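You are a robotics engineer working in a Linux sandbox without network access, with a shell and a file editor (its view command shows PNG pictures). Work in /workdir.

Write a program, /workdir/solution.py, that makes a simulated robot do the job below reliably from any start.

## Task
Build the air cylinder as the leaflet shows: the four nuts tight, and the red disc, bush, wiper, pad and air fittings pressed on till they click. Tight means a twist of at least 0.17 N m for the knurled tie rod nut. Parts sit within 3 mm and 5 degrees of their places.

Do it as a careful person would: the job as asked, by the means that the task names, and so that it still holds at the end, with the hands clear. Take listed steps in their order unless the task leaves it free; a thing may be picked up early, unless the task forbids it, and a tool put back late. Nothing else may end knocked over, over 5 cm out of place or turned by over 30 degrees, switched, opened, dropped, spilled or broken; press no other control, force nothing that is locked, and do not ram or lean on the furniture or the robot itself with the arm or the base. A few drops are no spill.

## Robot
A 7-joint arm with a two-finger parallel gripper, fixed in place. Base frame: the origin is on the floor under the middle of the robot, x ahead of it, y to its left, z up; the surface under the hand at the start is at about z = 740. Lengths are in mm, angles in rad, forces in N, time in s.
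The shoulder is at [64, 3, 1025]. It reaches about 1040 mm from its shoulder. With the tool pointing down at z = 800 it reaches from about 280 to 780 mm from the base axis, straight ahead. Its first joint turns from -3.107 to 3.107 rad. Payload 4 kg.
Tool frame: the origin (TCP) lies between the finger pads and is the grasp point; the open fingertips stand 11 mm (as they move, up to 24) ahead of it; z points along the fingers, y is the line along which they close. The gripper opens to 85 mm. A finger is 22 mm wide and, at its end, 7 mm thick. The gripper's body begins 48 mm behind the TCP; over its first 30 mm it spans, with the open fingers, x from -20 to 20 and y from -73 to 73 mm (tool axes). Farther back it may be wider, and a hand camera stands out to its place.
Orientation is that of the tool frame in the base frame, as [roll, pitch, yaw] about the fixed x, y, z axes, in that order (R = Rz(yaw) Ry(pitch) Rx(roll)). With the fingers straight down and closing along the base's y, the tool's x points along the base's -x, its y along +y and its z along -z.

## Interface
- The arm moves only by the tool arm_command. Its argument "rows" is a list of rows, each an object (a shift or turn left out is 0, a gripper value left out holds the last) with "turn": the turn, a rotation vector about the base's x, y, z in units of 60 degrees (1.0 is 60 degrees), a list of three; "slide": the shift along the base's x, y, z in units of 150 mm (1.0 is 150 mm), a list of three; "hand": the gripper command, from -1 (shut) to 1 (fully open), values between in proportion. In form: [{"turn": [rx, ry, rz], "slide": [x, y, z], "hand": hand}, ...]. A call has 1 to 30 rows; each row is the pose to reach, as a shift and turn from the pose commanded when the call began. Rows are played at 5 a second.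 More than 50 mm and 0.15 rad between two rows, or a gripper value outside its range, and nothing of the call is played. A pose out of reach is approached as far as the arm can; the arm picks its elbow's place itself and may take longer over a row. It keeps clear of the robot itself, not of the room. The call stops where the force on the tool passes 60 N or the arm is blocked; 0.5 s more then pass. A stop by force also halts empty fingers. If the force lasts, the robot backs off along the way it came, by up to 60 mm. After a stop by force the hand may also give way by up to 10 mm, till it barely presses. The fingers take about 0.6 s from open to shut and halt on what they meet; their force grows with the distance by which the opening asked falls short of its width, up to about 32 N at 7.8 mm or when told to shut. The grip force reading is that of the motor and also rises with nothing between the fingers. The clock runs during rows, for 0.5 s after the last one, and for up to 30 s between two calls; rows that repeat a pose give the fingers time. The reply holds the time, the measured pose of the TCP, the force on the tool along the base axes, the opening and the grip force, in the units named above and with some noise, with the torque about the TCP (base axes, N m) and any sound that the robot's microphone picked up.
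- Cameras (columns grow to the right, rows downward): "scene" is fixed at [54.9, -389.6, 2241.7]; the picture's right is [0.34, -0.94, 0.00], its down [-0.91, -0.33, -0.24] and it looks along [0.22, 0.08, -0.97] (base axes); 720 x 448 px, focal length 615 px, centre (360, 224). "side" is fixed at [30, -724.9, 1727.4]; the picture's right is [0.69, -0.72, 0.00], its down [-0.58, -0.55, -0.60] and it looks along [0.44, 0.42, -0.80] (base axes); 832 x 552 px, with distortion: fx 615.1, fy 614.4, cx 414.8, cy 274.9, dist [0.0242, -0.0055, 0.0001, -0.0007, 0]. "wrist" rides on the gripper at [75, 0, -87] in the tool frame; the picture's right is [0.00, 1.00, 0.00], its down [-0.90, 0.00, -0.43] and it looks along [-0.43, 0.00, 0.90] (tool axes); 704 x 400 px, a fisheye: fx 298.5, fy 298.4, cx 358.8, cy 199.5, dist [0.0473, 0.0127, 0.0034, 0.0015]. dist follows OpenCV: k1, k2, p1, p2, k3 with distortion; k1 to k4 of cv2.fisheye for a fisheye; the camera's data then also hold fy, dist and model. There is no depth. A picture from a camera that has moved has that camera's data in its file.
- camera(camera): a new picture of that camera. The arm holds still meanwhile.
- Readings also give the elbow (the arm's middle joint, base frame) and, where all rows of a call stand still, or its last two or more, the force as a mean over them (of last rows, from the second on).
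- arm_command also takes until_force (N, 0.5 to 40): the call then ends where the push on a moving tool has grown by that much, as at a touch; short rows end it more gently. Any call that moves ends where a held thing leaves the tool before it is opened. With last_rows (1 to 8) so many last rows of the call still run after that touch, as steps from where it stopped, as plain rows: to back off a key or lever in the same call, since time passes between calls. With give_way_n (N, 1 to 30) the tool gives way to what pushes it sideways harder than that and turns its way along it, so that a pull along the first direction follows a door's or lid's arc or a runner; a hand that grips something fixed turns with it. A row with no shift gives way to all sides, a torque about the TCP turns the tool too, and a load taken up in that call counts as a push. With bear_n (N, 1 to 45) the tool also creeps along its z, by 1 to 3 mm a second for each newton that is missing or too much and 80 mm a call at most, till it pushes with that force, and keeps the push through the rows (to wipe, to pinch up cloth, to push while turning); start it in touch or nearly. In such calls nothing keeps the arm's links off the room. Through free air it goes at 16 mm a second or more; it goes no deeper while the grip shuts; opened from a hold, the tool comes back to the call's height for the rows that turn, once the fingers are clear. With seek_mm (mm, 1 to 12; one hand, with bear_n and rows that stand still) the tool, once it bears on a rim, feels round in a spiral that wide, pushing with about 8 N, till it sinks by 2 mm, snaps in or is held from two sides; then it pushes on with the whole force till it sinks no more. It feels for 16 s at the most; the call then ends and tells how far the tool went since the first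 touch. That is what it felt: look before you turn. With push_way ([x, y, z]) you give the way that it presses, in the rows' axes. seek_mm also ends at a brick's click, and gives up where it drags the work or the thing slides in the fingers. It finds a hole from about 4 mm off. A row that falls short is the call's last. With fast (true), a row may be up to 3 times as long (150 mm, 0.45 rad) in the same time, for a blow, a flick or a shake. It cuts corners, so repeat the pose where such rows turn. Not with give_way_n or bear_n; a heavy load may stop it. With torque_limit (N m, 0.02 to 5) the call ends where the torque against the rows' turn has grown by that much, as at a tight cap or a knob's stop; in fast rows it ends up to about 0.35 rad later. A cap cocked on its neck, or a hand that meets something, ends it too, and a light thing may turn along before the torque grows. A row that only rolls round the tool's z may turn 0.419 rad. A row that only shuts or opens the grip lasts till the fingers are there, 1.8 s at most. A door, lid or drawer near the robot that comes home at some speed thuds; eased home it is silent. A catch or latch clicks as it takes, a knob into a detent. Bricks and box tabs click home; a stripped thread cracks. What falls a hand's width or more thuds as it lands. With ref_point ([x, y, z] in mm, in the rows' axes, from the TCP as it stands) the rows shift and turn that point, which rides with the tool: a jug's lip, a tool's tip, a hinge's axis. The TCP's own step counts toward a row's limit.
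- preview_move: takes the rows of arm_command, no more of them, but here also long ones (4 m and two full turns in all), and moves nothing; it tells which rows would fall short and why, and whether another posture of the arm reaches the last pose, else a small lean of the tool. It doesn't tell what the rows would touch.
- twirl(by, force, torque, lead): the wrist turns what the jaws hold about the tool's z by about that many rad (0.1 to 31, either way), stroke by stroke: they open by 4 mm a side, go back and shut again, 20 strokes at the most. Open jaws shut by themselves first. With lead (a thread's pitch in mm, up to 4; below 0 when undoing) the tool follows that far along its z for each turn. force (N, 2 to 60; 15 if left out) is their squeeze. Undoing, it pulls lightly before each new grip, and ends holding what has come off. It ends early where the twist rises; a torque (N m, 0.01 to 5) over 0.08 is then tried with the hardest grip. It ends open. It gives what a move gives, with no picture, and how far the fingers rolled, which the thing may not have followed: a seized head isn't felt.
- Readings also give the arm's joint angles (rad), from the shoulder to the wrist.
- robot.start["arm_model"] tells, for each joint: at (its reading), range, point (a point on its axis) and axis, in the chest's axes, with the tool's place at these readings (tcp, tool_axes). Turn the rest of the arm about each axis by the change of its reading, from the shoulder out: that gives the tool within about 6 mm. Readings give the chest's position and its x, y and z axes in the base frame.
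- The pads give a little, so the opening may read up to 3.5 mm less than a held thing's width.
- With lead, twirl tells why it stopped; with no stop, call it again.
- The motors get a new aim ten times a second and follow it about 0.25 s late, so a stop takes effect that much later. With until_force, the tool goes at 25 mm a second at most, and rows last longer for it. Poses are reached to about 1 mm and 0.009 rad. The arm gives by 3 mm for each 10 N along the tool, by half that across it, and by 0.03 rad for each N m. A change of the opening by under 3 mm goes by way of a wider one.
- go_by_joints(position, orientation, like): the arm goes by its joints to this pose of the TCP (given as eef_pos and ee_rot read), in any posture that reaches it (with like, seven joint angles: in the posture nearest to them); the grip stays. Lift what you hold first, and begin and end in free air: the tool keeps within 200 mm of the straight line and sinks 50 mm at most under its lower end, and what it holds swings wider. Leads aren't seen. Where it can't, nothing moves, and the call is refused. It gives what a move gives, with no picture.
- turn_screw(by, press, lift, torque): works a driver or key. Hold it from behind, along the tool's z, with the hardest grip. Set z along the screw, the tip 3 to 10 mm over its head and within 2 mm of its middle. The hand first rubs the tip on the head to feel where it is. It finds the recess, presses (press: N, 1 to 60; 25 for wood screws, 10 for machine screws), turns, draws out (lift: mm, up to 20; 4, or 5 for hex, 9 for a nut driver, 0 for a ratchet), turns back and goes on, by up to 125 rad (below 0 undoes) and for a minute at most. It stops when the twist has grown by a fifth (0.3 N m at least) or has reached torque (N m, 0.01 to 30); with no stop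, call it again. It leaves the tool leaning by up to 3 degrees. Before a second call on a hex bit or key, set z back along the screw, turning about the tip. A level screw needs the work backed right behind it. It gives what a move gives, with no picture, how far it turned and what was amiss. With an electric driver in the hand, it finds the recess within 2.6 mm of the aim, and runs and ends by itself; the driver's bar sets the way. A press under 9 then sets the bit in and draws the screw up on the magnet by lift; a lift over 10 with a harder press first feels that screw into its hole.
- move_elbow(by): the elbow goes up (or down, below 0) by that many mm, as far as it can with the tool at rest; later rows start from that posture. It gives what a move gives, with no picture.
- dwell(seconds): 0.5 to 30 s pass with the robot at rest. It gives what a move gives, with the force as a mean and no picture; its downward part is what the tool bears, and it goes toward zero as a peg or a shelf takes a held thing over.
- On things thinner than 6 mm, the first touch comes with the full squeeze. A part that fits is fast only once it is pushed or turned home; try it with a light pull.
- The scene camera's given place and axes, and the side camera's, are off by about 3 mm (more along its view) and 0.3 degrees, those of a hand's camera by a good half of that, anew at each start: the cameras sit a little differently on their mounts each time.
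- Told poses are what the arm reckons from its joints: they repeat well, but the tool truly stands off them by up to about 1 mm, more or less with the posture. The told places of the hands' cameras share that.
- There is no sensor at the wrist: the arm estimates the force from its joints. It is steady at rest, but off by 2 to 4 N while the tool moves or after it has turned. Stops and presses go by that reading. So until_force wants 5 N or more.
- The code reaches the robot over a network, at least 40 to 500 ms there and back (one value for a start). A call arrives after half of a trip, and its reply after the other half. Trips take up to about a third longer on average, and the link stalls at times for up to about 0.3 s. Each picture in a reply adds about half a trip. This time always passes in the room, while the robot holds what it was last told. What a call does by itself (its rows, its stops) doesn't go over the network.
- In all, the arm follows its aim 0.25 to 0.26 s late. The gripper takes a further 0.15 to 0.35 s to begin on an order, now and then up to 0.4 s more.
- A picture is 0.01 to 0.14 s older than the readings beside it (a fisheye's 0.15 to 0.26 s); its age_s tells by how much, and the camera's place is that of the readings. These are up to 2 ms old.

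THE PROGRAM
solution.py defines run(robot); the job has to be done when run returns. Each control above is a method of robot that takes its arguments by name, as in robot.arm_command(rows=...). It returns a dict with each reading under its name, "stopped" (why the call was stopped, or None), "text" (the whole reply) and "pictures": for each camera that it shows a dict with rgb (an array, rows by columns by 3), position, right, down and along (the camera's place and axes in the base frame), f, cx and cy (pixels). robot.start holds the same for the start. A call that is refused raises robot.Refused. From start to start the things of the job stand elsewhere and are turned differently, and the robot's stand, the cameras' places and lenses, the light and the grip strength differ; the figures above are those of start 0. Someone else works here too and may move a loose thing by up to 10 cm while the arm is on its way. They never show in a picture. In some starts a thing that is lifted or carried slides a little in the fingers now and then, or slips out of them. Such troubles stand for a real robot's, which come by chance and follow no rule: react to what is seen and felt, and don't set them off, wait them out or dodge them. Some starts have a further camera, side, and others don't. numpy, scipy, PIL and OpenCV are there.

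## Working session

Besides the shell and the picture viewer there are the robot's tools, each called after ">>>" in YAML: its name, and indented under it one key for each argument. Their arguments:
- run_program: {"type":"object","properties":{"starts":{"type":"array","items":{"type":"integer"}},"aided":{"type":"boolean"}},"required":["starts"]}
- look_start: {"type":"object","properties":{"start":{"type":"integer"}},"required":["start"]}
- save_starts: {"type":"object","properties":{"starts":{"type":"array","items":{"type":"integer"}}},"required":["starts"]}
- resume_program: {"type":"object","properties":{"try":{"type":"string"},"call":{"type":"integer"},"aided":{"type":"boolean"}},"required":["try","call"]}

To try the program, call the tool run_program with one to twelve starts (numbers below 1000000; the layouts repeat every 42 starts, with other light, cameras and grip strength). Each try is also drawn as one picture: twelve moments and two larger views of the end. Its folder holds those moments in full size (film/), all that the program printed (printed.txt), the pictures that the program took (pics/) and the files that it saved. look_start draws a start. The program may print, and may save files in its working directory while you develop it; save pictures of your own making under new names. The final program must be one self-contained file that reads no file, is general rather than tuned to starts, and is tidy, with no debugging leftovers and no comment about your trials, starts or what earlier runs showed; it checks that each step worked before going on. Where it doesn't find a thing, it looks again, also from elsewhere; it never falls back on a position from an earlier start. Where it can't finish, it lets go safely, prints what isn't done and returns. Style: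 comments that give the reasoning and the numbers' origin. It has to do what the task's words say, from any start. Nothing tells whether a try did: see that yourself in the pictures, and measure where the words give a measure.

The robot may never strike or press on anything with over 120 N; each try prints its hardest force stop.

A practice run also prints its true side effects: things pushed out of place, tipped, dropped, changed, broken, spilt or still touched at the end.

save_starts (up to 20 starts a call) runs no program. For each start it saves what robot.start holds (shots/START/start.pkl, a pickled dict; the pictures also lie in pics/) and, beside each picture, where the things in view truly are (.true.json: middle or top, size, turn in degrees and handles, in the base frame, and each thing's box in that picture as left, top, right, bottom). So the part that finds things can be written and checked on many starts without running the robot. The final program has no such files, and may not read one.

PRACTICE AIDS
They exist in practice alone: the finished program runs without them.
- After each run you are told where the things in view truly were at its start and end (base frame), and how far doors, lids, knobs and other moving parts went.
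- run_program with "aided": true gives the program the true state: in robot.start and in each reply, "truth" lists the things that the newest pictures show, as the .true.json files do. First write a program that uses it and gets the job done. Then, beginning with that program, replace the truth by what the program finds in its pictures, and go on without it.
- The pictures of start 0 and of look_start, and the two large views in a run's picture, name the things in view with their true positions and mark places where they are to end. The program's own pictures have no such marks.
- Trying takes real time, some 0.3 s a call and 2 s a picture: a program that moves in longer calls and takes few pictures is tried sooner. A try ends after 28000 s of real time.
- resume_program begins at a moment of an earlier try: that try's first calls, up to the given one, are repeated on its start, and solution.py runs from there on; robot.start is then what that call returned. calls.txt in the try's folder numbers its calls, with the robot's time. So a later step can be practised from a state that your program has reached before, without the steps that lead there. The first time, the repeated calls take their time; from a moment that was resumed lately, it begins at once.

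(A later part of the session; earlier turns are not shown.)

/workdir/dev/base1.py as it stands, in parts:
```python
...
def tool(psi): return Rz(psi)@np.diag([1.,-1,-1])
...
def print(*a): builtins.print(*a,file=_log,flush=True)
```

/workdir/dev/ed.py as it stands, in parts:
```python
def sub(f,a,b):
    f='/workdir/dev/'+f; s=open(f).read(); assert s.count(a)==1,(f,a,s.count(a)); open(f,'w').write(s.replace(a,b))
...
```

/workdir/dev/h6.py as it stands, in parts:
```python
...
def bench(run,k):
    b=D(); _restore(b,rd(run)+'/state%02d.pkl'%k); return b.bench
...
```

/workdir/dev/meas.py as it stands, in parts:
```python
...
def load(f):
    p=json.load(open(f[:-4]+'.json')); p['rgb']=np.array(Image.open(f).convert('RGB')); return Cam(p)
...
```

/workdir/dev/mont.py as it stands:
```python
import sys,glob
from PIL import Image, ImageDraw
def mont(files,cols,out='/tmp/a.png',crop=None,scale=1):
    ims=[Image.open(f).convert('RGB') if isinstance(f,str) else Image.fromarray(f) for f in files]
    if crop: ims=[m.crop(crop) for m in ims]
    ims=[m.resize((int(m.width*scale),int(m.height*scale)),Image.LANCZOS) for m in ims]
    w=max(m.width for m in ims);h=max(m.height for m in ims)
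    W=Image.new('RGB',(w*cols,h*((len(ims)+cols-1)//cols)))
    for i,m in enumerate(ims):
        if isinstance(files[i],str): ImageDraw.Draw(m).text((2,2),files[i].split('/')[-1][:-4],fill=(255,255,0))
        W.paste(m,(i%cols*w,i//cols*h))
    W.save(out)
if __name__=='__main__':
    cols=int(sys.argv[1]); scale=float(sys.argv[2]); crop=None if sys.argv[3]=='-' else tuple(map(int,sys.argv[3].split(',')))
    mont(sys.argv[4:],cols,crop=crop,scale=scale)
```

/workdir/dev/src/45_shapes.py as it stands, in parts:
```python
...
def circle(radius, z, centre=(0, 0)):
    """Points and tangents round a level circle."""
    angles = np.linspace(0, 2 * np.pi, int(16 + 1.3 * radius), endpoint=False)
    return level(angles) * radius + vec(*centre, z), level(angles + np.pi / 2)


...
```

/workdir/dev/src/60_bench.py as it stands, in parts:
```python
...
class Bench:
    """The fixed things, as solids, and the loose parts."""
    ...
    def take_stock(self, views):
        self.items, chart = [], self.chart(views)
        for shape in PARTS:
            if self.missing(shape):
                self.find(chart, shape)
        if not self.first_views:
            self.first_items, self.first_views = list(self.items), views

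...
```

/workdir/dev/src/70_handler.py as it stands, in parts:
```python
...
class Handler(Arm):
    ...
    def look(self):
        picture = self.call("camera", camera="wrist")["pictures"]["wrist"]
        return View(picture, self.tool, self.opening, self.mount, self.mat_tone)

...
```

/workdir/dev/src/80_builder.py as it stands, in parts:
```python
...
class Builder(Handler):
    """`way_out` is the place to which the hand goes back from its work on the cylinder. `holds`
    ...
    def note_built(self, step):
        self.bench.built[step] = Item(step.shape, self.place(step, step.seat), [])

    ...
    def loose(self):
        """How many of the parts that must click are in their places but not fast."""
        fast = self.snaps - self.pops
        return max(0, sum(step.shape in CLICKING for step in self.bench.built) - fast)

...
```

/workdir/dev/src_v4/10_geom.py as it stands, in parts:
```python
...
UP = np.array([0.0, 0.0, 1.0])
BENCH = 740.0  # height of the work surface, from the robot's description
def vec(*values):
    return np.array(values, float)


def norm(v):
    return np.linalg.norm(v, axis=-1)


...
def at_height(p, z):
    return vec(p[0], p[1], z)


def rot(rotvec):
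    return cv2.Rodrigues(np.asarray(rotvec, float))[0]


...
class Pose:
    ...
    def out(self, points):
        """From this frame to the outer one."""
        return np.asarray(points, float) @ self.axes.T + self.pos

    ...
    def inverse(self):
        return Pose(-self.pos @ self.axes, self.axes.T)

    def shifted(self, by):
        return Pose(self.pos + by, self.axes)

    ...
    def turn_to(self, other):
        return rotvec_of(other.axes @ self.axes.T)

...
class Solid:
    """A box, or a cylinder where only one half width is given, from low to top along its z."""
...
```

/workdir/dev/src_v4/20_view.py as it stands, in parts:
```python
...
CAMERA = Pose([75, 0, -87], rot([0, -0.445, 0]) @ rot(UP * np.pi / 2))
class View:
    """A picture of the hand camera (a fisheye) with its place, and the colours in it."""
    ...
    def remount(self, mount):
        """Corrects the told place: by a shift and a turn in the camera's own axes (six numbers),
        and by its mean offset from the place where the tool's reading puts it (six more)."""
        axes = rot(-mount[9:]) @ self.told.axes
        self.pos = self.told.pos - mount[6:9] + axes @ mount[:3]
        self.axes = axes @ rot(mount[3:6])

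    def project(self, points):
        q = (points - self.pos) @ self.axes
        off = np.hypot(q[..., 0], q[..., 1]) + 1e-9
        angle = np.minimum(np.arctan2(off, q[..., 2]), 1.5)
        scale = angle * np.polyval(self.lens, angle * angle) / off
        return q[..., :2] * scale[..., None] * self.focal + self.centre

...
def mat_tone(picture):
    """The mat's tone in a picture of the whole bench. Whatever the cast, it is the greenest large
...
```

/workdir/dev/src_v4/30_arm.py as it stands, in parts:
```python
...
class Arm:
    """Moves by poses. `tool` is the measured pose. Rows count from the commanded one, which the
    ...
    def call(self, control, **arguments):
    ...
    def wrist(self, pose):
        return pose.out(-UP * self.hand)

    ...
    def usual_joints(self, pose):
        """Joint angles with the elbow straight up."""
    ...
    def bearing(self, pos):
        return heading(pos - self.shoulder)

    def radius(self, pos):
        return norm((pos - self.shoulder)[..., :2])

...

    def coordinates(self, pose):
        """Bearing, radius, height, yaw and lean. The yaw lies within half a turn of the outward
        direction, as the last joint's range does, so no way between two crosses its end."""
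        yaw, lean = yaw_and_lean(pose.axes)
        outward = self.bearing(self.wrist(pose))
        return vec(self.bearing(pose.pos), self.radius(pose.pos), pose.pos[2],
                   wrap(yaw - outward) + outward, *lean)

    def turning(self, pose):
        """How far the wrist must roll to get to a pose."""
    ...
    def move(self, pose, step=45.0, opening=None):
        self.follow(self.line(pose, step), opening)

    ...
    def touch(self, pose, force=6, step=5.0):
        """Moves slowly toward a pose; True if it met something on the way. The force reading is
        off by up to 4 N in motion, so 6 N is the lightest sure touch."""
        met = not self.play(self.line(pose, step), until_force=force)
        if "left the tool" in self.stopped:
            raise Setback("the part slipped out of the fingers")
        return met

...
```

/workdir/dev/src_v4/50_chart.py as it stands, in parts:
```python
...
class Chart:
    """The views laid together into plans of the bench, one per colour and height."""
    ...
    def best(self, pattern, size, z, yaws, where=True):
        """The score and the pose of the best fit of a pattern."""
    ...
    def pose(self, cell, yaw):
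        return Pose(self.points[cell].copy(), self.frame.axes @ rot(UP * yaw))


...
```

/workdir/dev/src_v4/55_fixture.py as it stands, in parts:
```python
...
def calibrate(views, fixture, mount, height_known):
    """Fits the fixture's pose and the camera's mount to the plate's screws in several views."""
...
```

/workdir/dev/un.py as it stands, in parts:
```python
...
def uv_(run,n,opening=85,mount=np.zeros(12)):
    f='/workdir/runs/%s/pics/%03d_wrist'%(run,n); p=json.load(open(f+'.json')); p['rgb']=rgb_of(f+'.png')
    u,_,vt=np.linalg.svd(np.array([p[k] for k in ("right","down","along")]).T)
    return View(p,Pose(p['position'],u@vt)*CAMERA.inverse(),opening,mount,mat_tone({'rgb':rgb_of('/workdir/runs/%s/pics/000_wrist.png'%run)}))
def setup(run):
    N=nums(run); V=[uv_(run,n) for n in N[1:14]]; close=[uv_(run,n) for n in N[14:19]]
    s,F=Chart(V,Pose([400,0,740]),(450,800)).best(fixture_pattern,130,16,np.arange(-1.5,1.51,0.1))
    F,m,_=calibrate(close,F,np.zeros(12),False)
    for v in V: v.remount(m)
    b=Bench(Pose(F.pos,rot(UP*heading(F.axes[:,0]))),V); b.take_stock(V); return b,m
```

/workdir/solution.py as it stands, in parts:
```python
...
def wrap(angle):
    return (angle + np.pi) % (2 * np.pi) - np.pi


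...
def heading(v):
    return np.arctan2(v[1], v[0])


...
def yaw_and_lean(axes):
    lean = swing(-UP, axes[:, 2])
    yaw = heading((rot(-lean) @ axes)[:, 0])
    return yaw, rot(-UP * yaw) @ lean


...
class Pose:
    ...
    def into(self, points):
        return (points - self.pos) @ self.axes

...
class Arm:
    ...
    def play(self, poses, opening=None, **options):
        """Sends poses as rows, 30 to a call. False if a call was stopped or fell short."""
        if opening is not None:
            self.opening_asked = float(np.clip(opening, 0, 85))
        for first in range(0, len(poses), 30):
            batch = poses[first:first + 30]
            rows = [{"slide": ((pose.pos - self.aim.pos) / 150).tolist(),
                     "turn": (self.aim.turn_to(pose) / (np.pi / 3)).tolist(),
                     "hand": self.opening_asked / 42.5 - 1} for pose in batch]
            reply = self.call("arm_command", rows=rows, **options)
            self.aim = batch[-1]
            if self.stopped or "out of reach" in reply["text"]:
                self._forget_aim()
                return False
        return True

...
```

View /workdir/runs/062_start129/film.png

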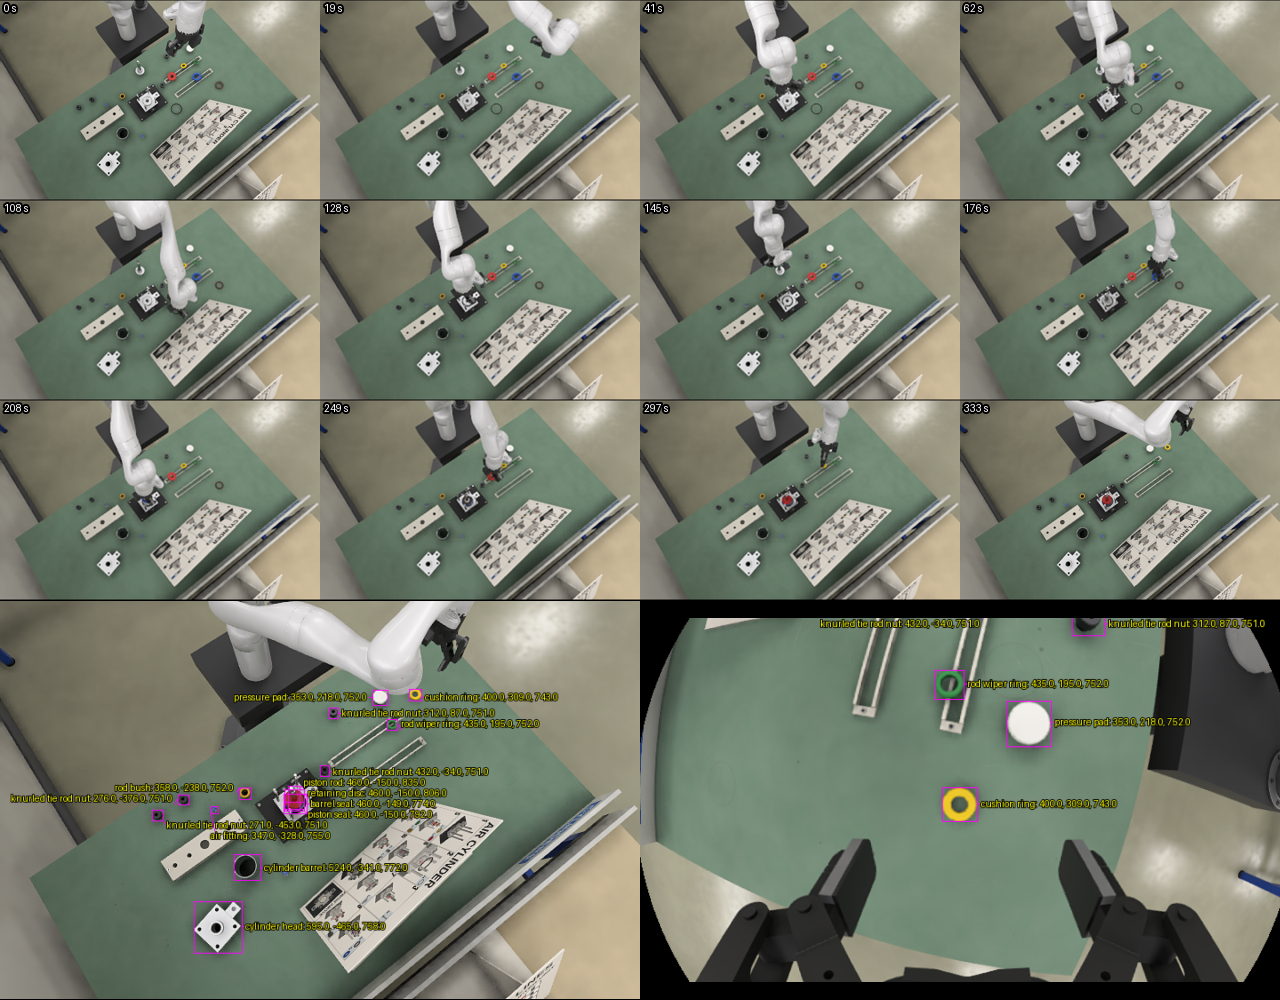

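View /workdir/runs/062_start132/film.png

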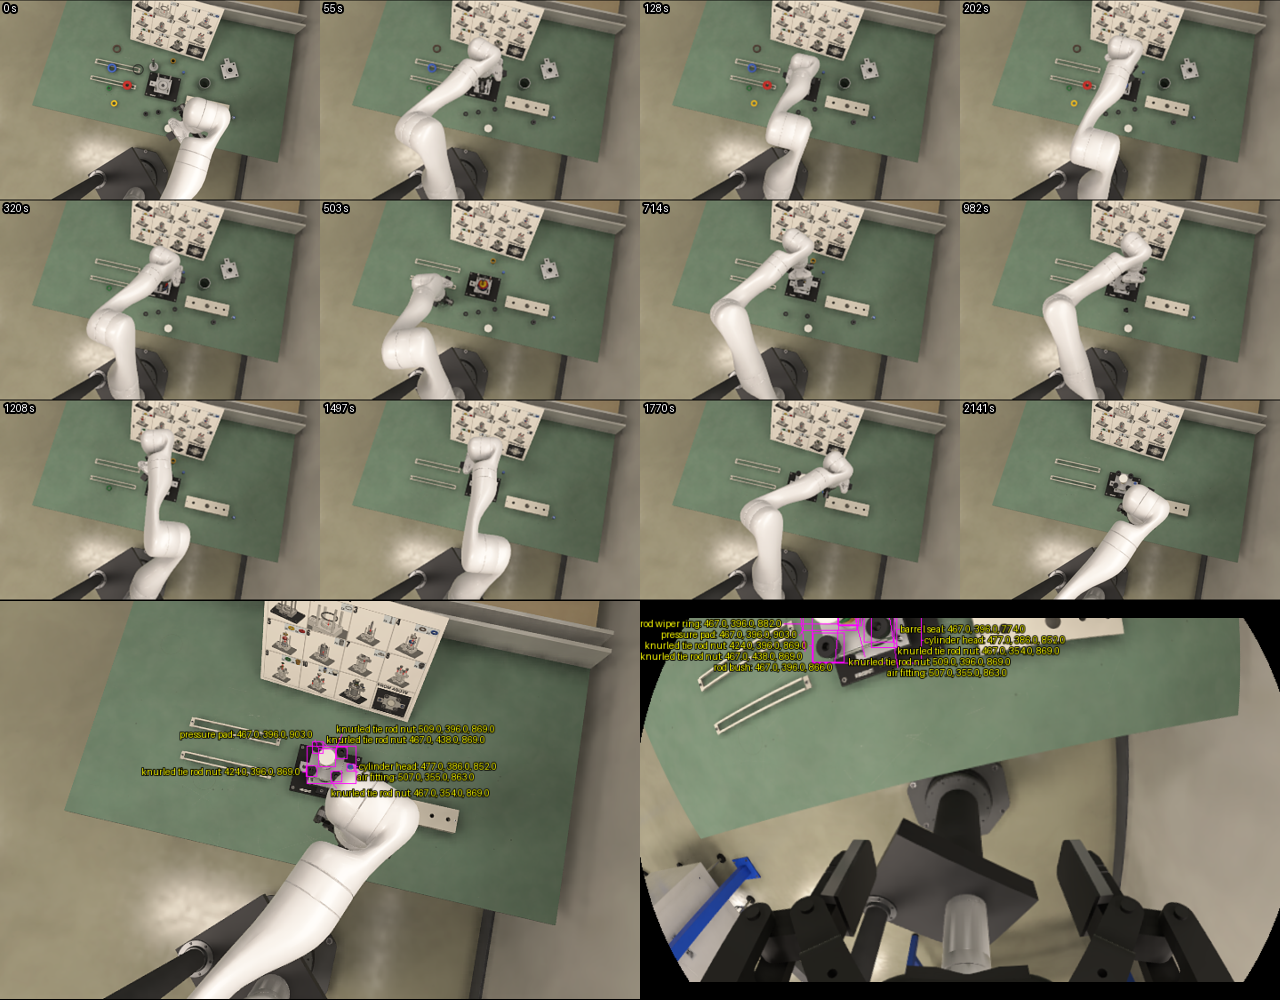

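```bash
cd /workdir/dev && cat > x16.py <<'EOF'
def run(robot):
    s=robot.start
    print(s['text'])
    b=Arm(robot)
    print('usual',b.usual_joints(b.tool),'limits',b.limits.T, 'coords',b.coordinates(b.tool))
    for d in ([0,0,40],[30,0,0],[-30,0,0],[0,30,0],[0,-30,0]):
        r=robot.preview_move(rows=[{'slide':(np.array(d)/150).tolist()}]); print(d,r['text'][:300])
EOF
./mk x16.py; cat x14.py | head -30; cat un.py; cd ../runs/062_start132/pics; ls *_wrist.png | sort -n | tail -n 56 | tr '\n' ' '; python /workdir/dev/mont.py 3 0.9 - $(ls *_wrist.png | sort -n | tail -n 52 | head -10 | sed 3d)
```

```text
# survey only, compared with the truth
def run(robot):
    b=Builder(robot); T={}
    _look=b.call
    def call(control,**k):
        r=_look(control,**k)
        for t in r.get('truth') or []: T[(t['name'],tuple(t['centre']))]=t
        return r
    b.call=call
    b.get_bearings(); out=[]
    for it in b.bench.items:
        c=it.middle+(it.pose.axes[:,0]*15 if it.shape is HEAD else 0)
        ts=[t for t in T.values() if it.shape.name in t['name']]
        if not ts: out.append('notruth '+it.shape.name); continue
        t=min(ts,key=lambda t:norm(t['centre']-c)); e=c-t['centre']; tl=np.degrees(angle_between(it.pose.axis,UP))
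        if (norm(e)>6 or abs(tl-t['tilt'])>8 or it.score<0.5) and not (it.shape is FITTING and norm(e)>30 and it.score>.6): out.append('%s e=%s tilt %.0f/%d s=%.2f'%(it.shape.name,e.round(1),tl,t['tilt'],it.score))
    log('SURVEY',len(b.bench.items),'MISSING',[s.name for s in PARTS if b.bench.missing(s)],'; '.join(out))
    pickle.dump(_state(b),open('state00.pkl','wb')); pickle.dump(list(T.values()),open('truth.pkl','wb'))
# offline views from an unaided (final) run
exec(open('/workdir/dev/off.py').read())
def nums(run): return sorted(int(f.split('/')[-1].split('_')[0]) for f in glob.glob('/workdir/runs/%s/pics/*_wrist.json'%run))
def uv_(run,n,opening=85,mount=np.zeros(12)):
    f='/workdir/runs/%s/pics/%03d_wrist'%(run,n); p=json.load(open(f+'.json')); p['rgb']=rgb_of(f+'.png')
    u,_,vt=np.linalg.svd(np.array([p[k] for k in ("right","down","along")]).T)
    return View(p,Pose(p['position'],u@vt)*CAMERA.inverse(),opening,mount,mat_tone({'rgb':rgb_of('/workdir/runs/%s/pics/000_wrist.png'%run)}))
def setup(run):
    N=nums(run); V=[uv_(run,n) for n in N[1:14]]; close=[uv_(run,n) for n in N[14:19]]
    s,F=Chart(V,Pose([400,0,740]),(450,800)).best(fixture_pattern,130,16,np.arange(-1.5,1.51,0.1))
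    F,m,_=calibrate(close,F,np.zeros(12),False)
    for v in V: v.remount(m)
    b=Bench(Pose(F.pos,rot(UP*heading(F.axes[:,0]))),V); b.take_stock(V); return b,m
679_wrist.png 684_wrist.png 699_wrist.png 701_wrist.png 709_wrist.png 711_wrist.png 713_wrist.png 716_wrist.png 725_wrist.png 727_wrist.png 729_wrist.png 731_wrist.png 733_wrist.png 735_wrist.png 742_wrist.png 744_wrist.png 746_wrist.png 748_wrist.png 750_wrist.png 752_wrist.png 762_wrist.png 764_wrist.png 766_wrist.png 768_wrist.png 771_wrist.png 773_wrist.png 785_wrist.png 787_wrist.png 789_wrist.png 791_wrist.png 793_wrist.png 795_wrist.png 806_wrist.png 808_wrist.png 810_wrist.png 812_wrist.png 814_wrist.png 816_wrist.png 828_wrist.png 830_wrist.png 832_wrist.png 834_wrist.png 837_wrist.png 839_wrist.png 849_wrist.png 851_wrist.png 853_wrist.png 855_wrist.png 857_wrist.png 859_wrist.png 872_wrist.png 874_wrist.png 876_wrist.png 878_wrist.png 880_wrist.png 882_wrist.png 
```

>>> resume_program:
  try: "062_start129"
  call: 160

```text
start 129: the program ran to its end; ended at 314 s after 5 calls; force stops 0; side effects: none; picture: runs/063_start129/film.png
truly, at the start (base frame, mm): barrel seal middle [577.0, -49.0, 742.0], turned -92.0 degrees; piston rod middle [295.0, -81.0, 808.0], turned 48.0 degrees; piston seal middle [503.0, 145.0, 751.0], turned -62.0 degrees; sensor ring middle [612.0, 215.0, 743.0], turned -70.0 degrees; cushion ring middle [411.0, 129.0, 750.0], turned -82.0 degrees; cylinder barrel middle [524.0, -341.0, 772.0], turned -91.0 degrees; cylinder head middle [595.0, -465.0, 758.0], turned 103.0 degrees; retaining disc middle [422.0, 39.0, 752.0], turned -93.0 degrees; knurled tie rod nut middle [312.0, 87.0, 751.0], turned -2.0 degrees; knurled tie rod nut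 middle [432.0, -34.0, 751.0], turned -49.0 degrees; knurled tie rod nut middle [276.0, -376.0, 751.0], turned 75.0 degrees; knurled tie rod nut middle [271.0, -453.0, 751.0], turned 62.0 degrees; rod bush middle [358.0, -238.0, 752.0], turned -129.0 degrees; rod wiper ring middle [435.0, 195.0, 752.0], turned -99.0 degrees; pressure pad middle [353.0, 218.0, 752.0], turned 115.0 degrees; air fitting middle [347.0, -328.0, 755.0], turned 91.0 degrees
truly, at the end (base frame, mm): barrel seal middle [460.0, -149.0, 774.0], turned -92.0 degrees; piston rod middle [460.0, -150.0, 835.0], turned 49.0 degrees; piston seal middle [460.0, -150.0, 792.0], turned -43.0 degrees; sensor ring middle [460.0, -150.0, 799.0], turned -76.0 degrees; cushion ring middle [400.0, 309.0, 743.0], turned -35.0 degrees; cylinder barrel middle [524.0, -341.0, 772.0], turned -91.0 degrees; cylinder head middle [595.0, -465.0, 758.0], turned 103.0 degrees; retaining disc middle [460.0, -150.0, 806.0], turned -91.0 degrees; knurled tie rod nut middle [312.0, 87.0, 751.0], turned -2.0 degrees; knurled tie rod nut middle [432.0, -34.0, 751.0], turned -49.0 degrees; knurled tie rod nut middle [276.0, -376.0, 751.0], turned 75.0 degrees; knurled tie rod nut middle [271.0, -453.0, 751.0], turned 62.0 degrees; rod bush middle [358.0, -238.0, 752.0], turned -129.0 degrees; rod wiper ring middle [435.0, 195.0, 752.0], turned -99.0 degrees; pressure pad middle [353.0, 218.0, 752.0], turned 115.0 degrees; air fitting middle [347.0, -328.0, 755.0], turned 91.0 degrees
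time_s: 313.1
eef_pos: [396.9, 314.1, 820.4]
ee_rot: [-3.136, -0.335, -1.358]
contact_force: [-0.8, 0.2, -2.2]
mean force: [-0.59, 0.24, -2.34]
torque: [-0.07, -0.06, 0.03]
opening: 43.7
grip_force: 0.0
joint angles: [0.311, 1.499, -1.714, 1.539, 1.482, 2.049, 3.06]
elbow: [463.1, 116.2, 1060.9]
joints allow a turn about the tool's z of: [6.283, 0.0]
chest position: [0.1, 0.1, 1024.8]
chest axes: [[1.0, 0.0, 0.0], [0.0, 1.0, 0.0], [0.0, 0.0, 1.0]]
usual [ 0.92  0.76  0.    1.57  0.3   1.05 -2.46] limits [[-3.05 -2.2  -3.05  0.03 -3.05 -2.04 -3.05]
 [ 3.05  2.2   3.05  2.53  3.05  2.04  3.05]] coords [  0.75 460.47 820.4   -1.36   0.01  -0.34   0.  ]
[0, 0, 40] would fall short: row 1 (row 1: joint 6, 7 at its end (1 is at the shoulder); short by 10.0 mm and 0.0 rad; another posture of the arm reaches the last pose)
[30, 0, 0] would fall short: row 1 (row 1: joint 6, 7 at its end (1 is at the shoulder); short by 28.0 mm and 0.0 rad; another posture of the arm reaches the last pose)
[-30, 0, 0] every row is in reach
[0, 30, 0] would fall short: row 1 (row 1: joint 6, 7 at its end (1 is at the shoulder); short by 20.0 mm and 0.0 rad; another posture of the arm reaches the last pose)
[0, -30, 0] every row is in reach
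```

View /tmp/a.png

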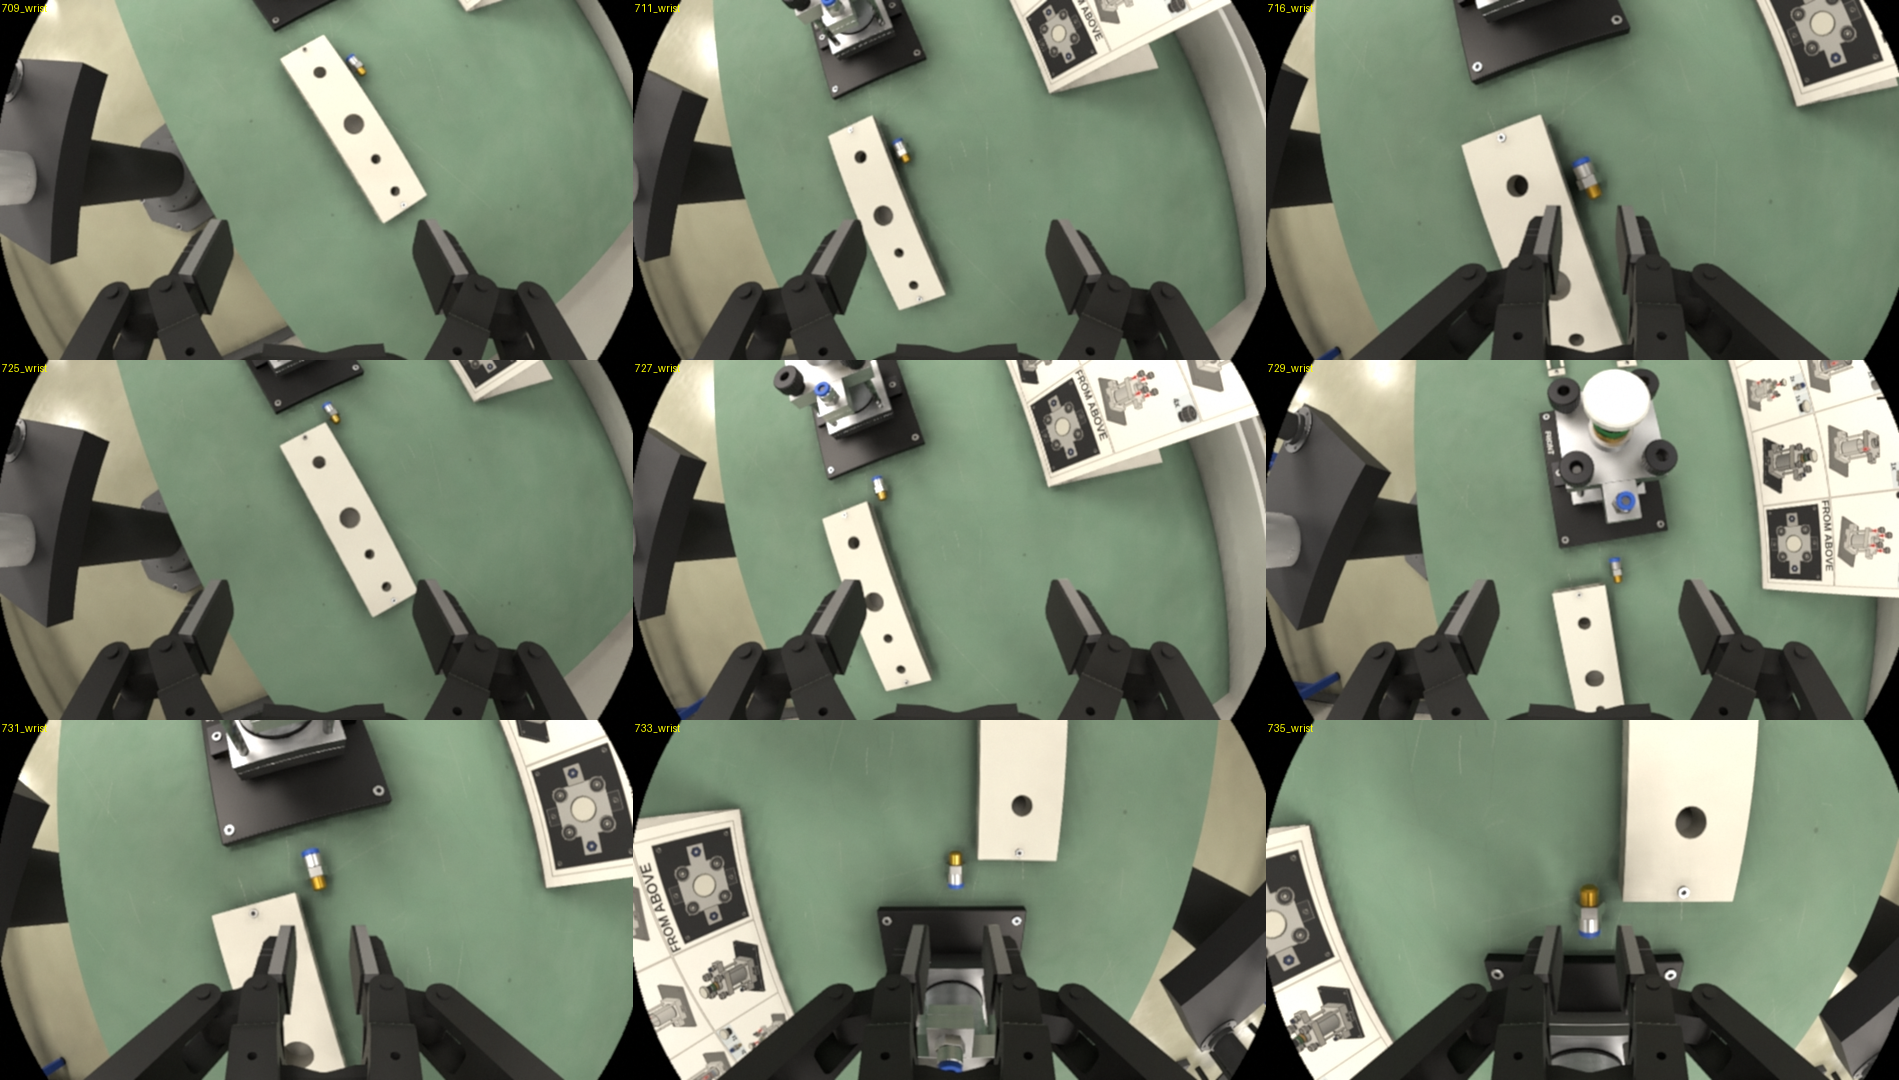

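```bash
cd /workdir && cp dev/final_v5.py solution.py; sed -n 674,724p runs/062_start132/calls.txt | sed 's/arm_command/a/;s/ s / /' | tr '\n' ';'; cd runs/062_start132/pics; python /workdir/dev/mont.py 4 0.65 - {748,750,752,768,771,773,791,795,816,839,859,882}_wrist.png; cd /workdir/dev; cat > n8.py <<'EOF'
exec(open('un.py').read())
run='062_start132'
b,m=setup(run)
pickle.dump((m,(b.fixture.pos,b.fixture.axes)),open('/tmp/f132.pkl','wb'))
for n in (735,752,773,795,816,839,859,882):
    v=uv_(run,n,26,m); y,l=yaw_and_lean(v.tool.axes)
    print(n,b.fixture.into(v.tool.pos).round(1),round(wrap(y-heading(b.fixture.axes[:,0])),2),l.round(2))
EOF
python n8.py; cat off.py
```

```text
674 1655.8 camera;675 1661.1 a;676 1661.3 camera;677 1664.3 a;678 1665.4 a;679 1666.4 a;680 1667.5 a;681 1674.4 a;682 1674.6 camera;683 1677.2 a;684 1677.3 camera;685 1679.6 a;686 1679.8 camera;687 1691.9 a;688 1692.1 camera;689 1704.8 a;690 1704.9 camera;691 1710.6 a;692 1710.8 camera;693 1714.0 a;694 1715.1 a;695 1716.2 a;696 1725.5 a;697 1727.2 a;698 1730.9 a;699 1733.5 a;700 1734.6 a;701 1742.0 a;702 1742.2 camera;703 1744.5 a;704 1744.7 camera;705 1747.0 a;706 1747.1 camera;707 1758.3 a;708 1758.5 camera;709 1770.5 a;710 1770.6 camera;711 1775.9 a;712 1776.1 camera;713 1779.0 a;714 1780.0 a;715 1781.1 a;716 1789.7 a;717 1791.5 a;718 1795.2 a;719 1797.9 a;720 1799.0 a;721 1803.0 a;722 1805.6 go_by_joints;723 1809.7 a;724 1810.0 camera;calib [465.22 396.06 740.68] [  0.35   0.9  785.27] [ 0.27 -0.17  1.72] [-2.19 -0.14 -0.09] 17 17 0.21222802534328097
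   find cylinder head 1.26/0.93@807,280,17,0
   find cylinder barrel 1.35/0.96@647,290,31,0
   find pressure pad 1.25/0.87@371,196,11,0
   find piston rod 1.00/0.63@479,512,68,0 0.70/0.42@682,451,16,98 0.66/0.37@673,459,16,98
   find retaining disc 1.16/0.76@309,502,12,0
   find piston seal 1.25/0.88@287,628,9,14
   find sensor ring 1.38/0.98@364,712,3,0
   find rod bush 1.15/0.77@584,484,11,0
   find cushion ring 1.33/0.92@201,456,3,0
   find rod wiper ring 1.21/0.85@218,541,4,0
   find barrel seal 1.06/0.77@402,547,10,0
   find tie rod nut 1.62/0.92@583,99,11,0 1.58/0.91@453,260,11,0 1.36/0.77@372,293,11,0 1.33/0.70@312,319,11,0 1.20/0.63@584,100,11,179 1.18/0.62@452,260,11,179
   find air fitting 1.32/0.87@596,402,14,0 1.28/0.88@683,65,14,0
735 [  -3.2 -115.8   54.7] -1.57 [-0. -0.  0.]
752 [  -3.5 -116.4   54.5] -1.55 [-0.  0.  0.]
773 [  -3.5 -115.9   54.5] -1.59 [0. 0. 0.]
795 [  -3.8 -115.7   54.3] -1.55 [-0.  0.  0.]
816 [  -3.5 -116.3   54.6] -1.59 [-0.  0.  0.]
839 [  -3.6 -115.7   54.6] -1.57 [-0.  0.  0.]
859 [  -3.8 -115.9   54.6] -1.53 [-0. -0.  0.]
882 [  -2.7 -144.1   46.6] 1.58 [ 0.   -0.78  0.  ]
import glob,pickle,json,sys,os,time
sys.path.insert(0,"/workdir/dev")
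from PIL import Image
for _f in sorted(glob.glob('/workdir/dev/src/*.py')): exec(compile(open(_f).read(),_f,'exec'))
np.set_printoptions(precision=2,suppress=True,linewidth=200)
from mont import mont
log=print
ALTER=[lambda im:im]
def rgb_of(f): return ALTER[0](np.array(Image.open(f).convert('RGB')))
def tone0(f):
    g=os.path.dirname(f)+'/pics/000_wrist.png'
    if not os.path.exists(g): g=sorted(glob.glob('/workdir/runs/*_'+os.path.dirname(f).split('_')[1]+'/pics/000_wrist.png'))[-1]
    return mat_tone({'rgb':rgb_of(g)})
def lv(f,mount=np.zeros(12)):
    p=pickle.load(open(f[:-4]+'.pkl','rb')); p['rgb']=rgb_of(f[:-4]+'.png'); v=View(p,Pose(*p['pose'][:2]),p['pose'][2],mount,tone0(f)); v.truth=p.get('truth'); v.file=f; return v
NAMES={'barrel seal':SEAL,'piston rod':ROD,'piston seal':BLUE,'sensor ring':BROWN,'cushion ring':YELLOW,'cylinder barrel':BARREL,'cylinder head':HEAD,'retaining disc':RED,'knurled tie rod nut':NUT,'rod bush':BUSH,'rod wiper ring':WIPER,'pressure pad':PAD,'air fitting':FITTING}
def draw(view,items,centre=None,half=60,scale=4):
    c=np.round(view.project(items[0][1].out(UP*items[0][0].height/2) if centre is None else centre)).astype(int)
    M=np.array([[scale,0,scale*(half-c[0])],[0,scale,scale*(half-c[1])]],float)
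    im=cv2.warpAffine(view.rgb.astype(np.uint8),M,(int(2*half*scale),)*2,flags=cv2.INTER_CUBIC)
    for s,p in items:
        for q in view.project(p.out(s.outline(p.into(view.pos))[0])):
            cv2.circle(im,tuple(int(round(k)) for k in M@[*q,1]),1,(255,0,255),-1)
    return im

SURVEYS=[0,2,3,4,5,7,10,11,13,14,23,31]
def survey(d):
    if isinstance(d,int): d='019_start%d'%d
    V=[lv(f) for f in sorted(glob.glob('/workdir/runs/%s/p0*.png'%d))[:13]]
    m=np.r_[np.zeros(6),np.mean([v.offset for v in V],0)]
    T={}
    for v in V:
        v.remount(m)
        for t in v.truth or []: T[(t['name'],tuple(t['centre']))]=t
    return V,list(T.values())
def rd(run): return sorted(glob.glob('/workdir/runs/%s*'%run))[0]
def pv(run,n):
    f=rd(run)+'/p%04d.png'%n; p=pickle.load(open(f[:-4]+'.pkl','rb')); v=lv(f,p['mount'])
    v.fix=p['fixture'] and Pose(*p['fixture']); v.step=None if p['step'] is None else (INSIDE+NUTS+OUTSIDE)[p['step']]; v.held=p['held'] and Pose(*p['held'][1:]); return v
def pics(run): return [int(f[-8:-4]) for f in sorted(glob.glob(rd(run)+'/p[0-9]*.png'))]
```

View /tmp/a.png

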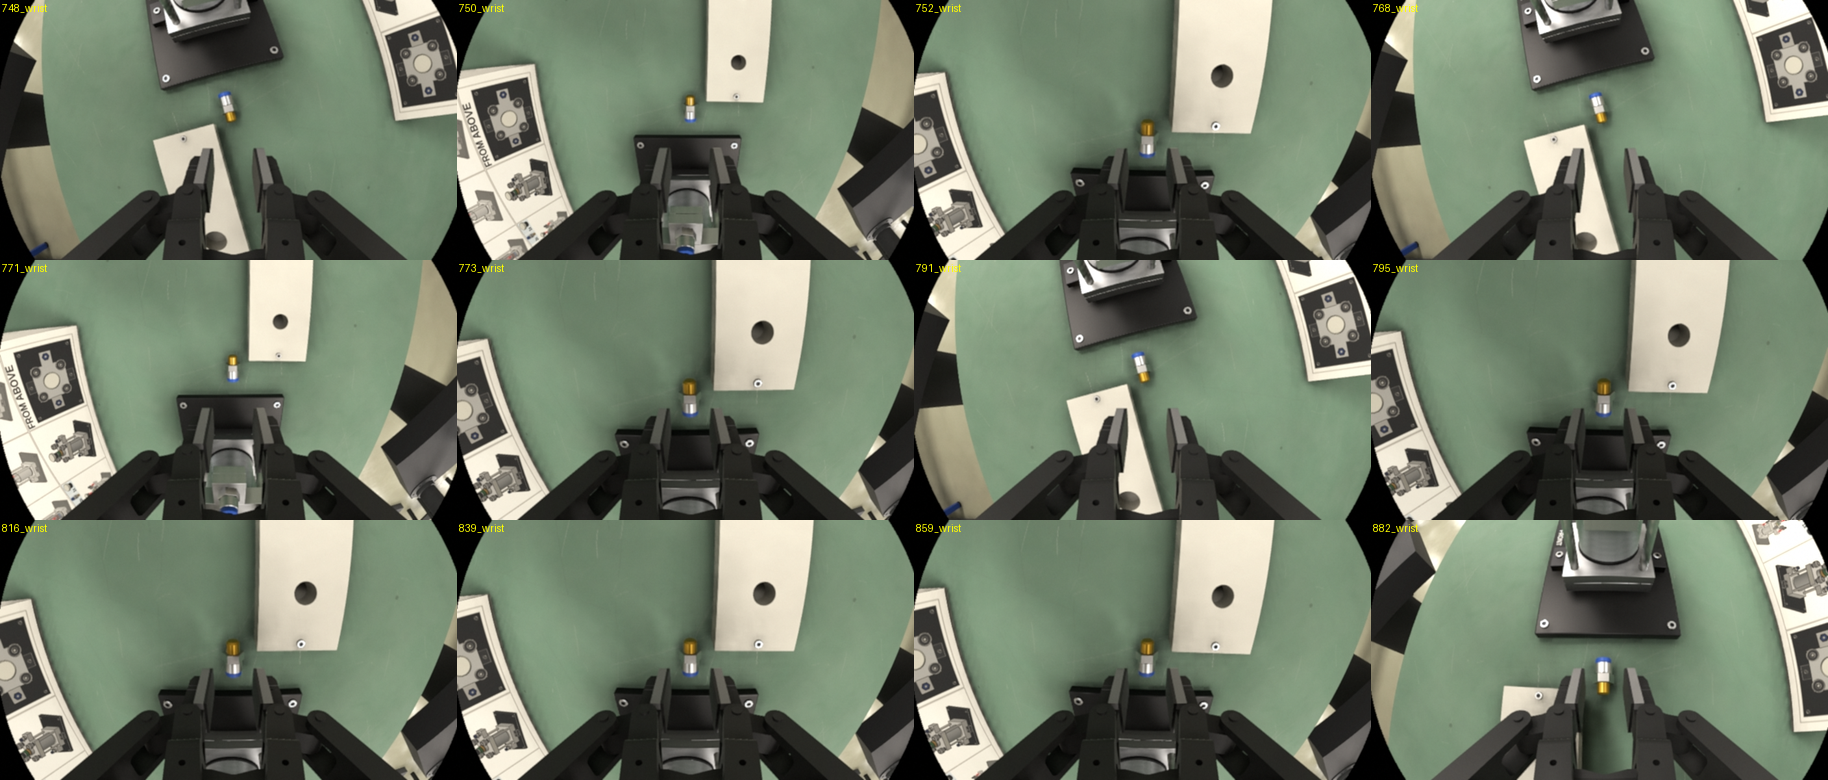

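```bash
cd /workdir/dev; cat > n9.py <<'EOF'
exec(open('un.py').read())
log=lambda *a:None
def boxpts(s,z=1):
    h=s.half; c=[vec(x*h[0],y*h[1],z*h[2]) for x,y in ((1,1),(1,-1),(-1,-1),(-1,1))]
    return s.pose.out(np.concatenate([np.linspace(a,b,int(norm(a-b)/2)) for a,b in zip(c,c[1:]+c[:1])]))
def show(v,b,k=2):
    im=cv2.resize(v.rgb,None,fx=k,fy=k,interpolation=cv2.INTER_CUBIC)
    for s in b.low:
        for q in v.project(boxpts(s)): cv2.circle(im,tuple(int(round(t*k+k/2-.5)) for t in q),1,(255,0,255),-1)
    return im
if __name__=='__main__':
    run='062_start132'
    b,m=setup(run)
    for s in b.low[:3]: print(b.fixture.into(s.pose.pos),s.half)
    mont([show(uv_(run,n,26,m),b)[:640,300:1100] for n in (750,752,748,882)],2)
EOF
python n9.py
```

```text
[-36. 264.   4.] [ 12. 124.   4.]
[ 60. 264.   4.] [ 12. 124.   4.]
[ -50. -246.   11.] [ 30. 113.  11.]
```

View /tmp/a.png

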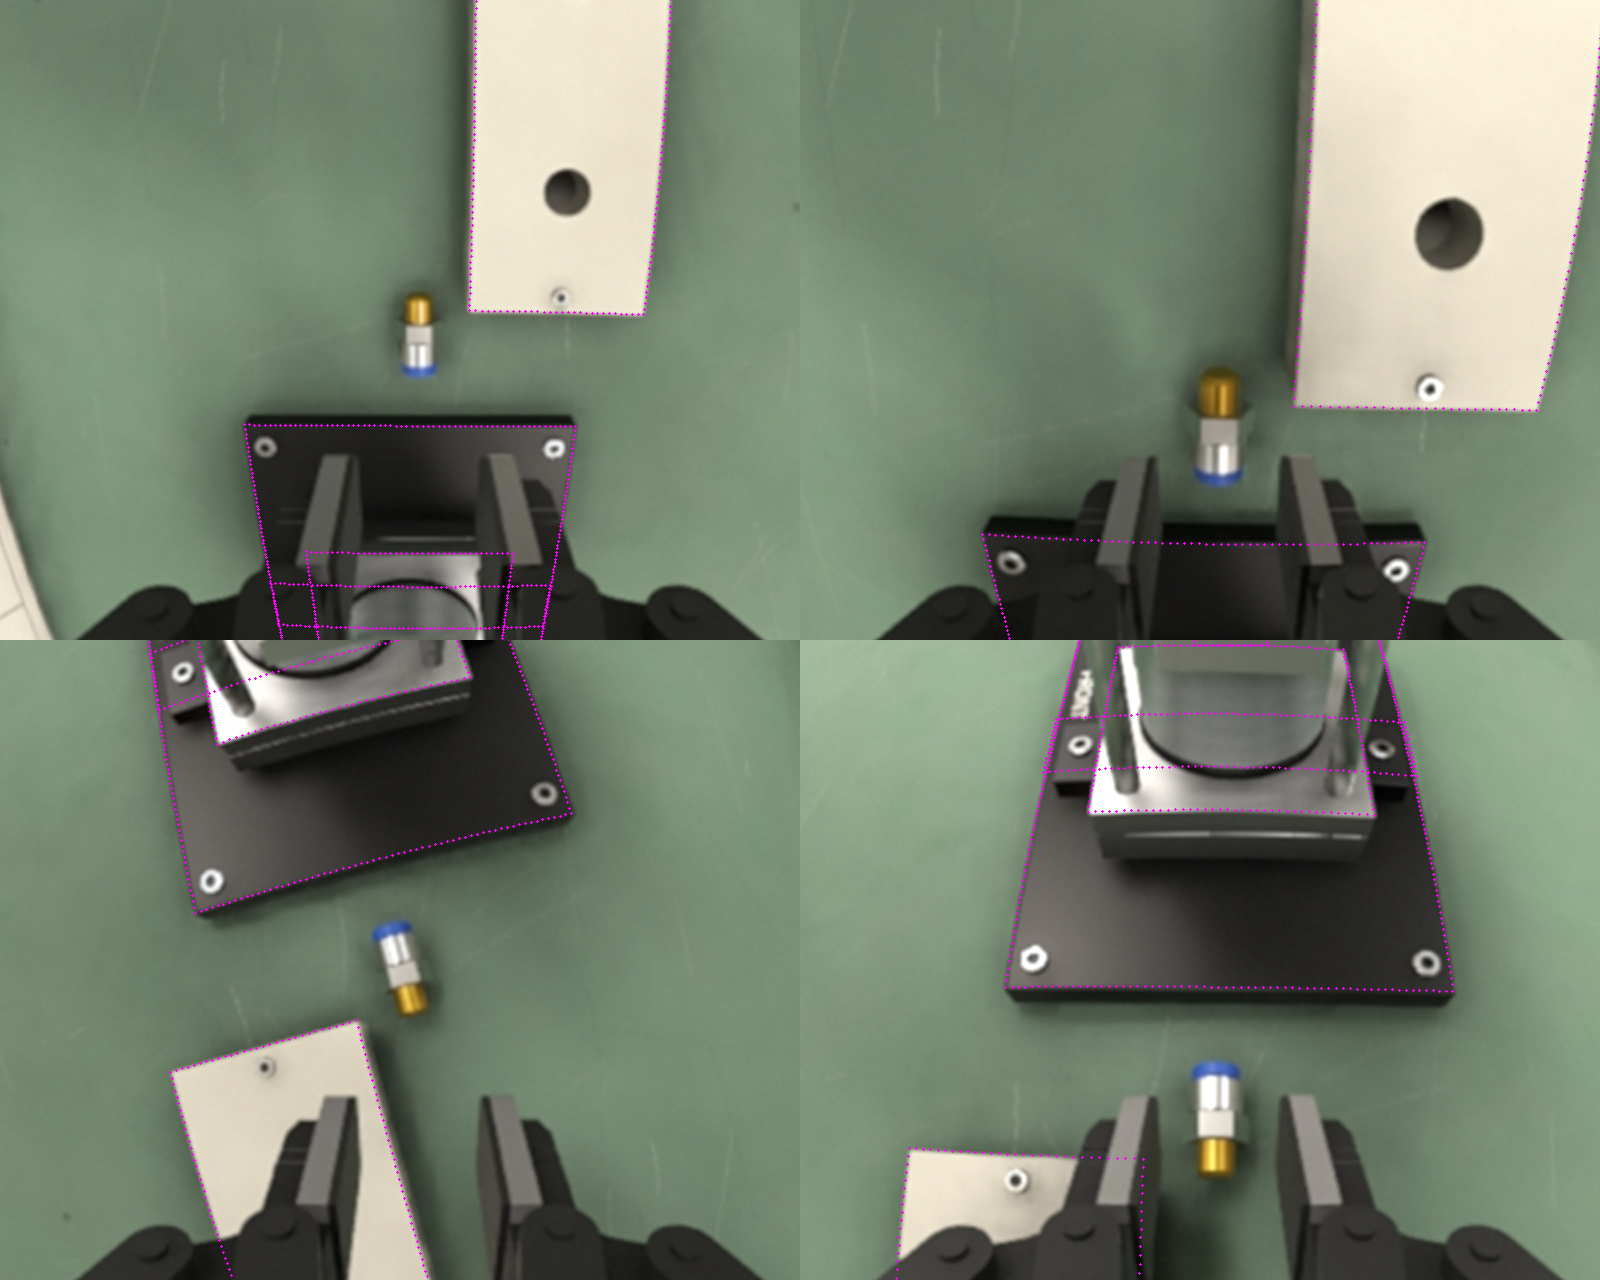

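```bash
cd /workdir/dev; cp -r src src_v5; cat ed.py; grep -n "coordinates(" src/*.py; python - <<'EOF'
from ed import *
sub(A,'''    def coordinates(self, pose):
        """Bearing, radius, height, yaw and lean. The yaw lies within half a turn of the outward
        direction, as the last joint's range does, so no way between two crosses its end."""
        yaw, lean = yaw_and_lean(pose.axes)
        outward = self.bearing(self.wrist(pose))
        return vec(self.bearing(pose.pos), self.radius(pose.pos), pose.pos[2],
                   wrap(yaw - outward) + outward, *lean)
''','''    def coordinates(self, pose):
        """Bearing, radius, height, yaw and lean. The yaw is counted the way that the last joint
        is wound from the outward direction, so no way between two crosses that joint's end."""
        yaw, lean = yaw_and_lean(pose.axes)
        here = norm(self.tool.turn_to(pose)) < 0.1 and norm(self.tool.into(pose.pos)[:2]) < 10
        wound = self.bearing(self.wrist(pose)) + (self.joints if here else self.usual_joints(pose))[6]
        return vec(self.bearing(pose.pos), self.radius(pose.pos), pose.pos[2],
                   wrap(yaw - wound) + wound, *lean)
''')
EOF
cat > xs.py <<'EOF'
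import glob,json
from PIL import Image
def revive(robot,run,left):
    s=robot.start
    if 'wrist' not in (s.get('pictures') or {}): s['pictures']={'wrist':{'rgb':np.array(Image.open('/workdir/runs/%s/pics/000_wrist.png'%run).convert('RGB'))}}
    b=Builder(robot); b.opening_asked=b.opening
    b.mat_tone=mat_tone({'rgb':np.array(Image.open('/workdir/runs/%s/pics/000_wrist.png'%run).convert('RGB'))})
    off=b.look().offset; m=np.r_[np.zeros(6),off]
    N=sorted(int(f.split('/')[-1].split('_')[0]) for f in glob.glob('/workdir/runs/%s/pics/*_wrist.json'%run))
    def uv(n):
        f='/workdir/runs/%s/pics/%03d_wrist'%(run,n); p=json.load(open(f+'.json')); p['rgb']=np.array(Image.open(f+'.png').convert('RGB'))
        u,_,vt=np.linalg.svd(np.array([p[k] for k in ("right","down","along")]).T)
        return View(p,Pose(p['position'],u@vt)*CAMERA.inverse(),85,m,b.mat_tone)
    V=[uv(n) for n in N[1:14]]; close=[uv(n) for n in N[14:19]]
    _,F=Chart(V,Pose([400,0,740]),(450,800)).best(fixture_pattern,130,16,np.arange(-1.5,1.51,0.1))
    F,b.mount,_=calibrate(close,F,m,False)
    for v in V: v.remount(b.mount)
    b.bench=Bench(Pose(F.pos,rot(UP*heading(F.axes[:,0]))),V); b.bench.take_stock(V)
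    b.bench.tall.append(Solid(Pose(at_height(b.shoulder, BENCH)), [100], 0, 350))
    while len(b.jobs)>left:
        st=b.jobs.pop(0)[1]; b.note_built(st); b.bench.items=[i for i in b.bench.items if i.shape is not st.shape]
    b.snaps=b.loose(); return b
EOF
cat > x17.py <<'EOF'
def run(robot):
    b=revive(robot,'062_start132',1); F=b.bench.fixture; top=b.aim
    def probe(pose,tag):
        b.move(pose,20); r0=b.call('dwell',seconds=0.5)
        met=b.touch(Pose(at_height(pose.pos,b.bench.z+27),pose.axes)); r=b.call('dwell',seconds=0.5)
        f=(np.array(r['contact_force'])-r0['contact_force'])@b.tool.axes; t=(np.array(r['torque'])-r0['torque'])@b.tool.axes
        print(tag,met,F.into(b.tool.pos).round(1),'F',f.round(1),'T',t.round(2))
        b.move(pose,20)
    probe(top,'same')
    for d in (2,4): probe(top.shifted(-F.axes[:,1]*d),d)
    hi=top.shifted(UP*25); b.move(hi)
    for d in (3,6,10): probe(hi.shifted(F.axes[:,1]*d),-d)
EOF
./mk xs.py x17.py
```

```text
def sub(f,a,b):
    f='/workdir/dev/'+f; s=open(f).read(); assert s.count(a)==1,(f,a,s.count(a)); open(f,'w').write(s.replace(a,b))
def between(f,a,b,new):
    f='/workdir/dev/'+f; s=open(f).read(); i=s.index(a); j=s.index(b,i) if b else len(s); open(f,'w').write(s[:i]+new+s[j:])
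G,V,A,S,C,F,B,H,U=['src/'+n+'.py' for n in '10_geom 20_view 30_arm 45_shapes 50_chart 55_fixture 60_bench 70_handler 80_builder'.split()]
src/30_arm.py:135:    def coordinates(self, pose):
src/30_arm.py:145:        return abs(self.coordinates(pose)[3] - self.coordinates(self.aim)[3])
src/30_arm.py:149:        a, b = self.coordinates(start or self.aim), self.coordinates(end)
src/80_builder.py:235:        pos, yaw = self.aim.pos, self.coordinates(self.aim)[3]
src/80_builder.py:397:            yaw = self.coordinates(self.aim)[3]
```

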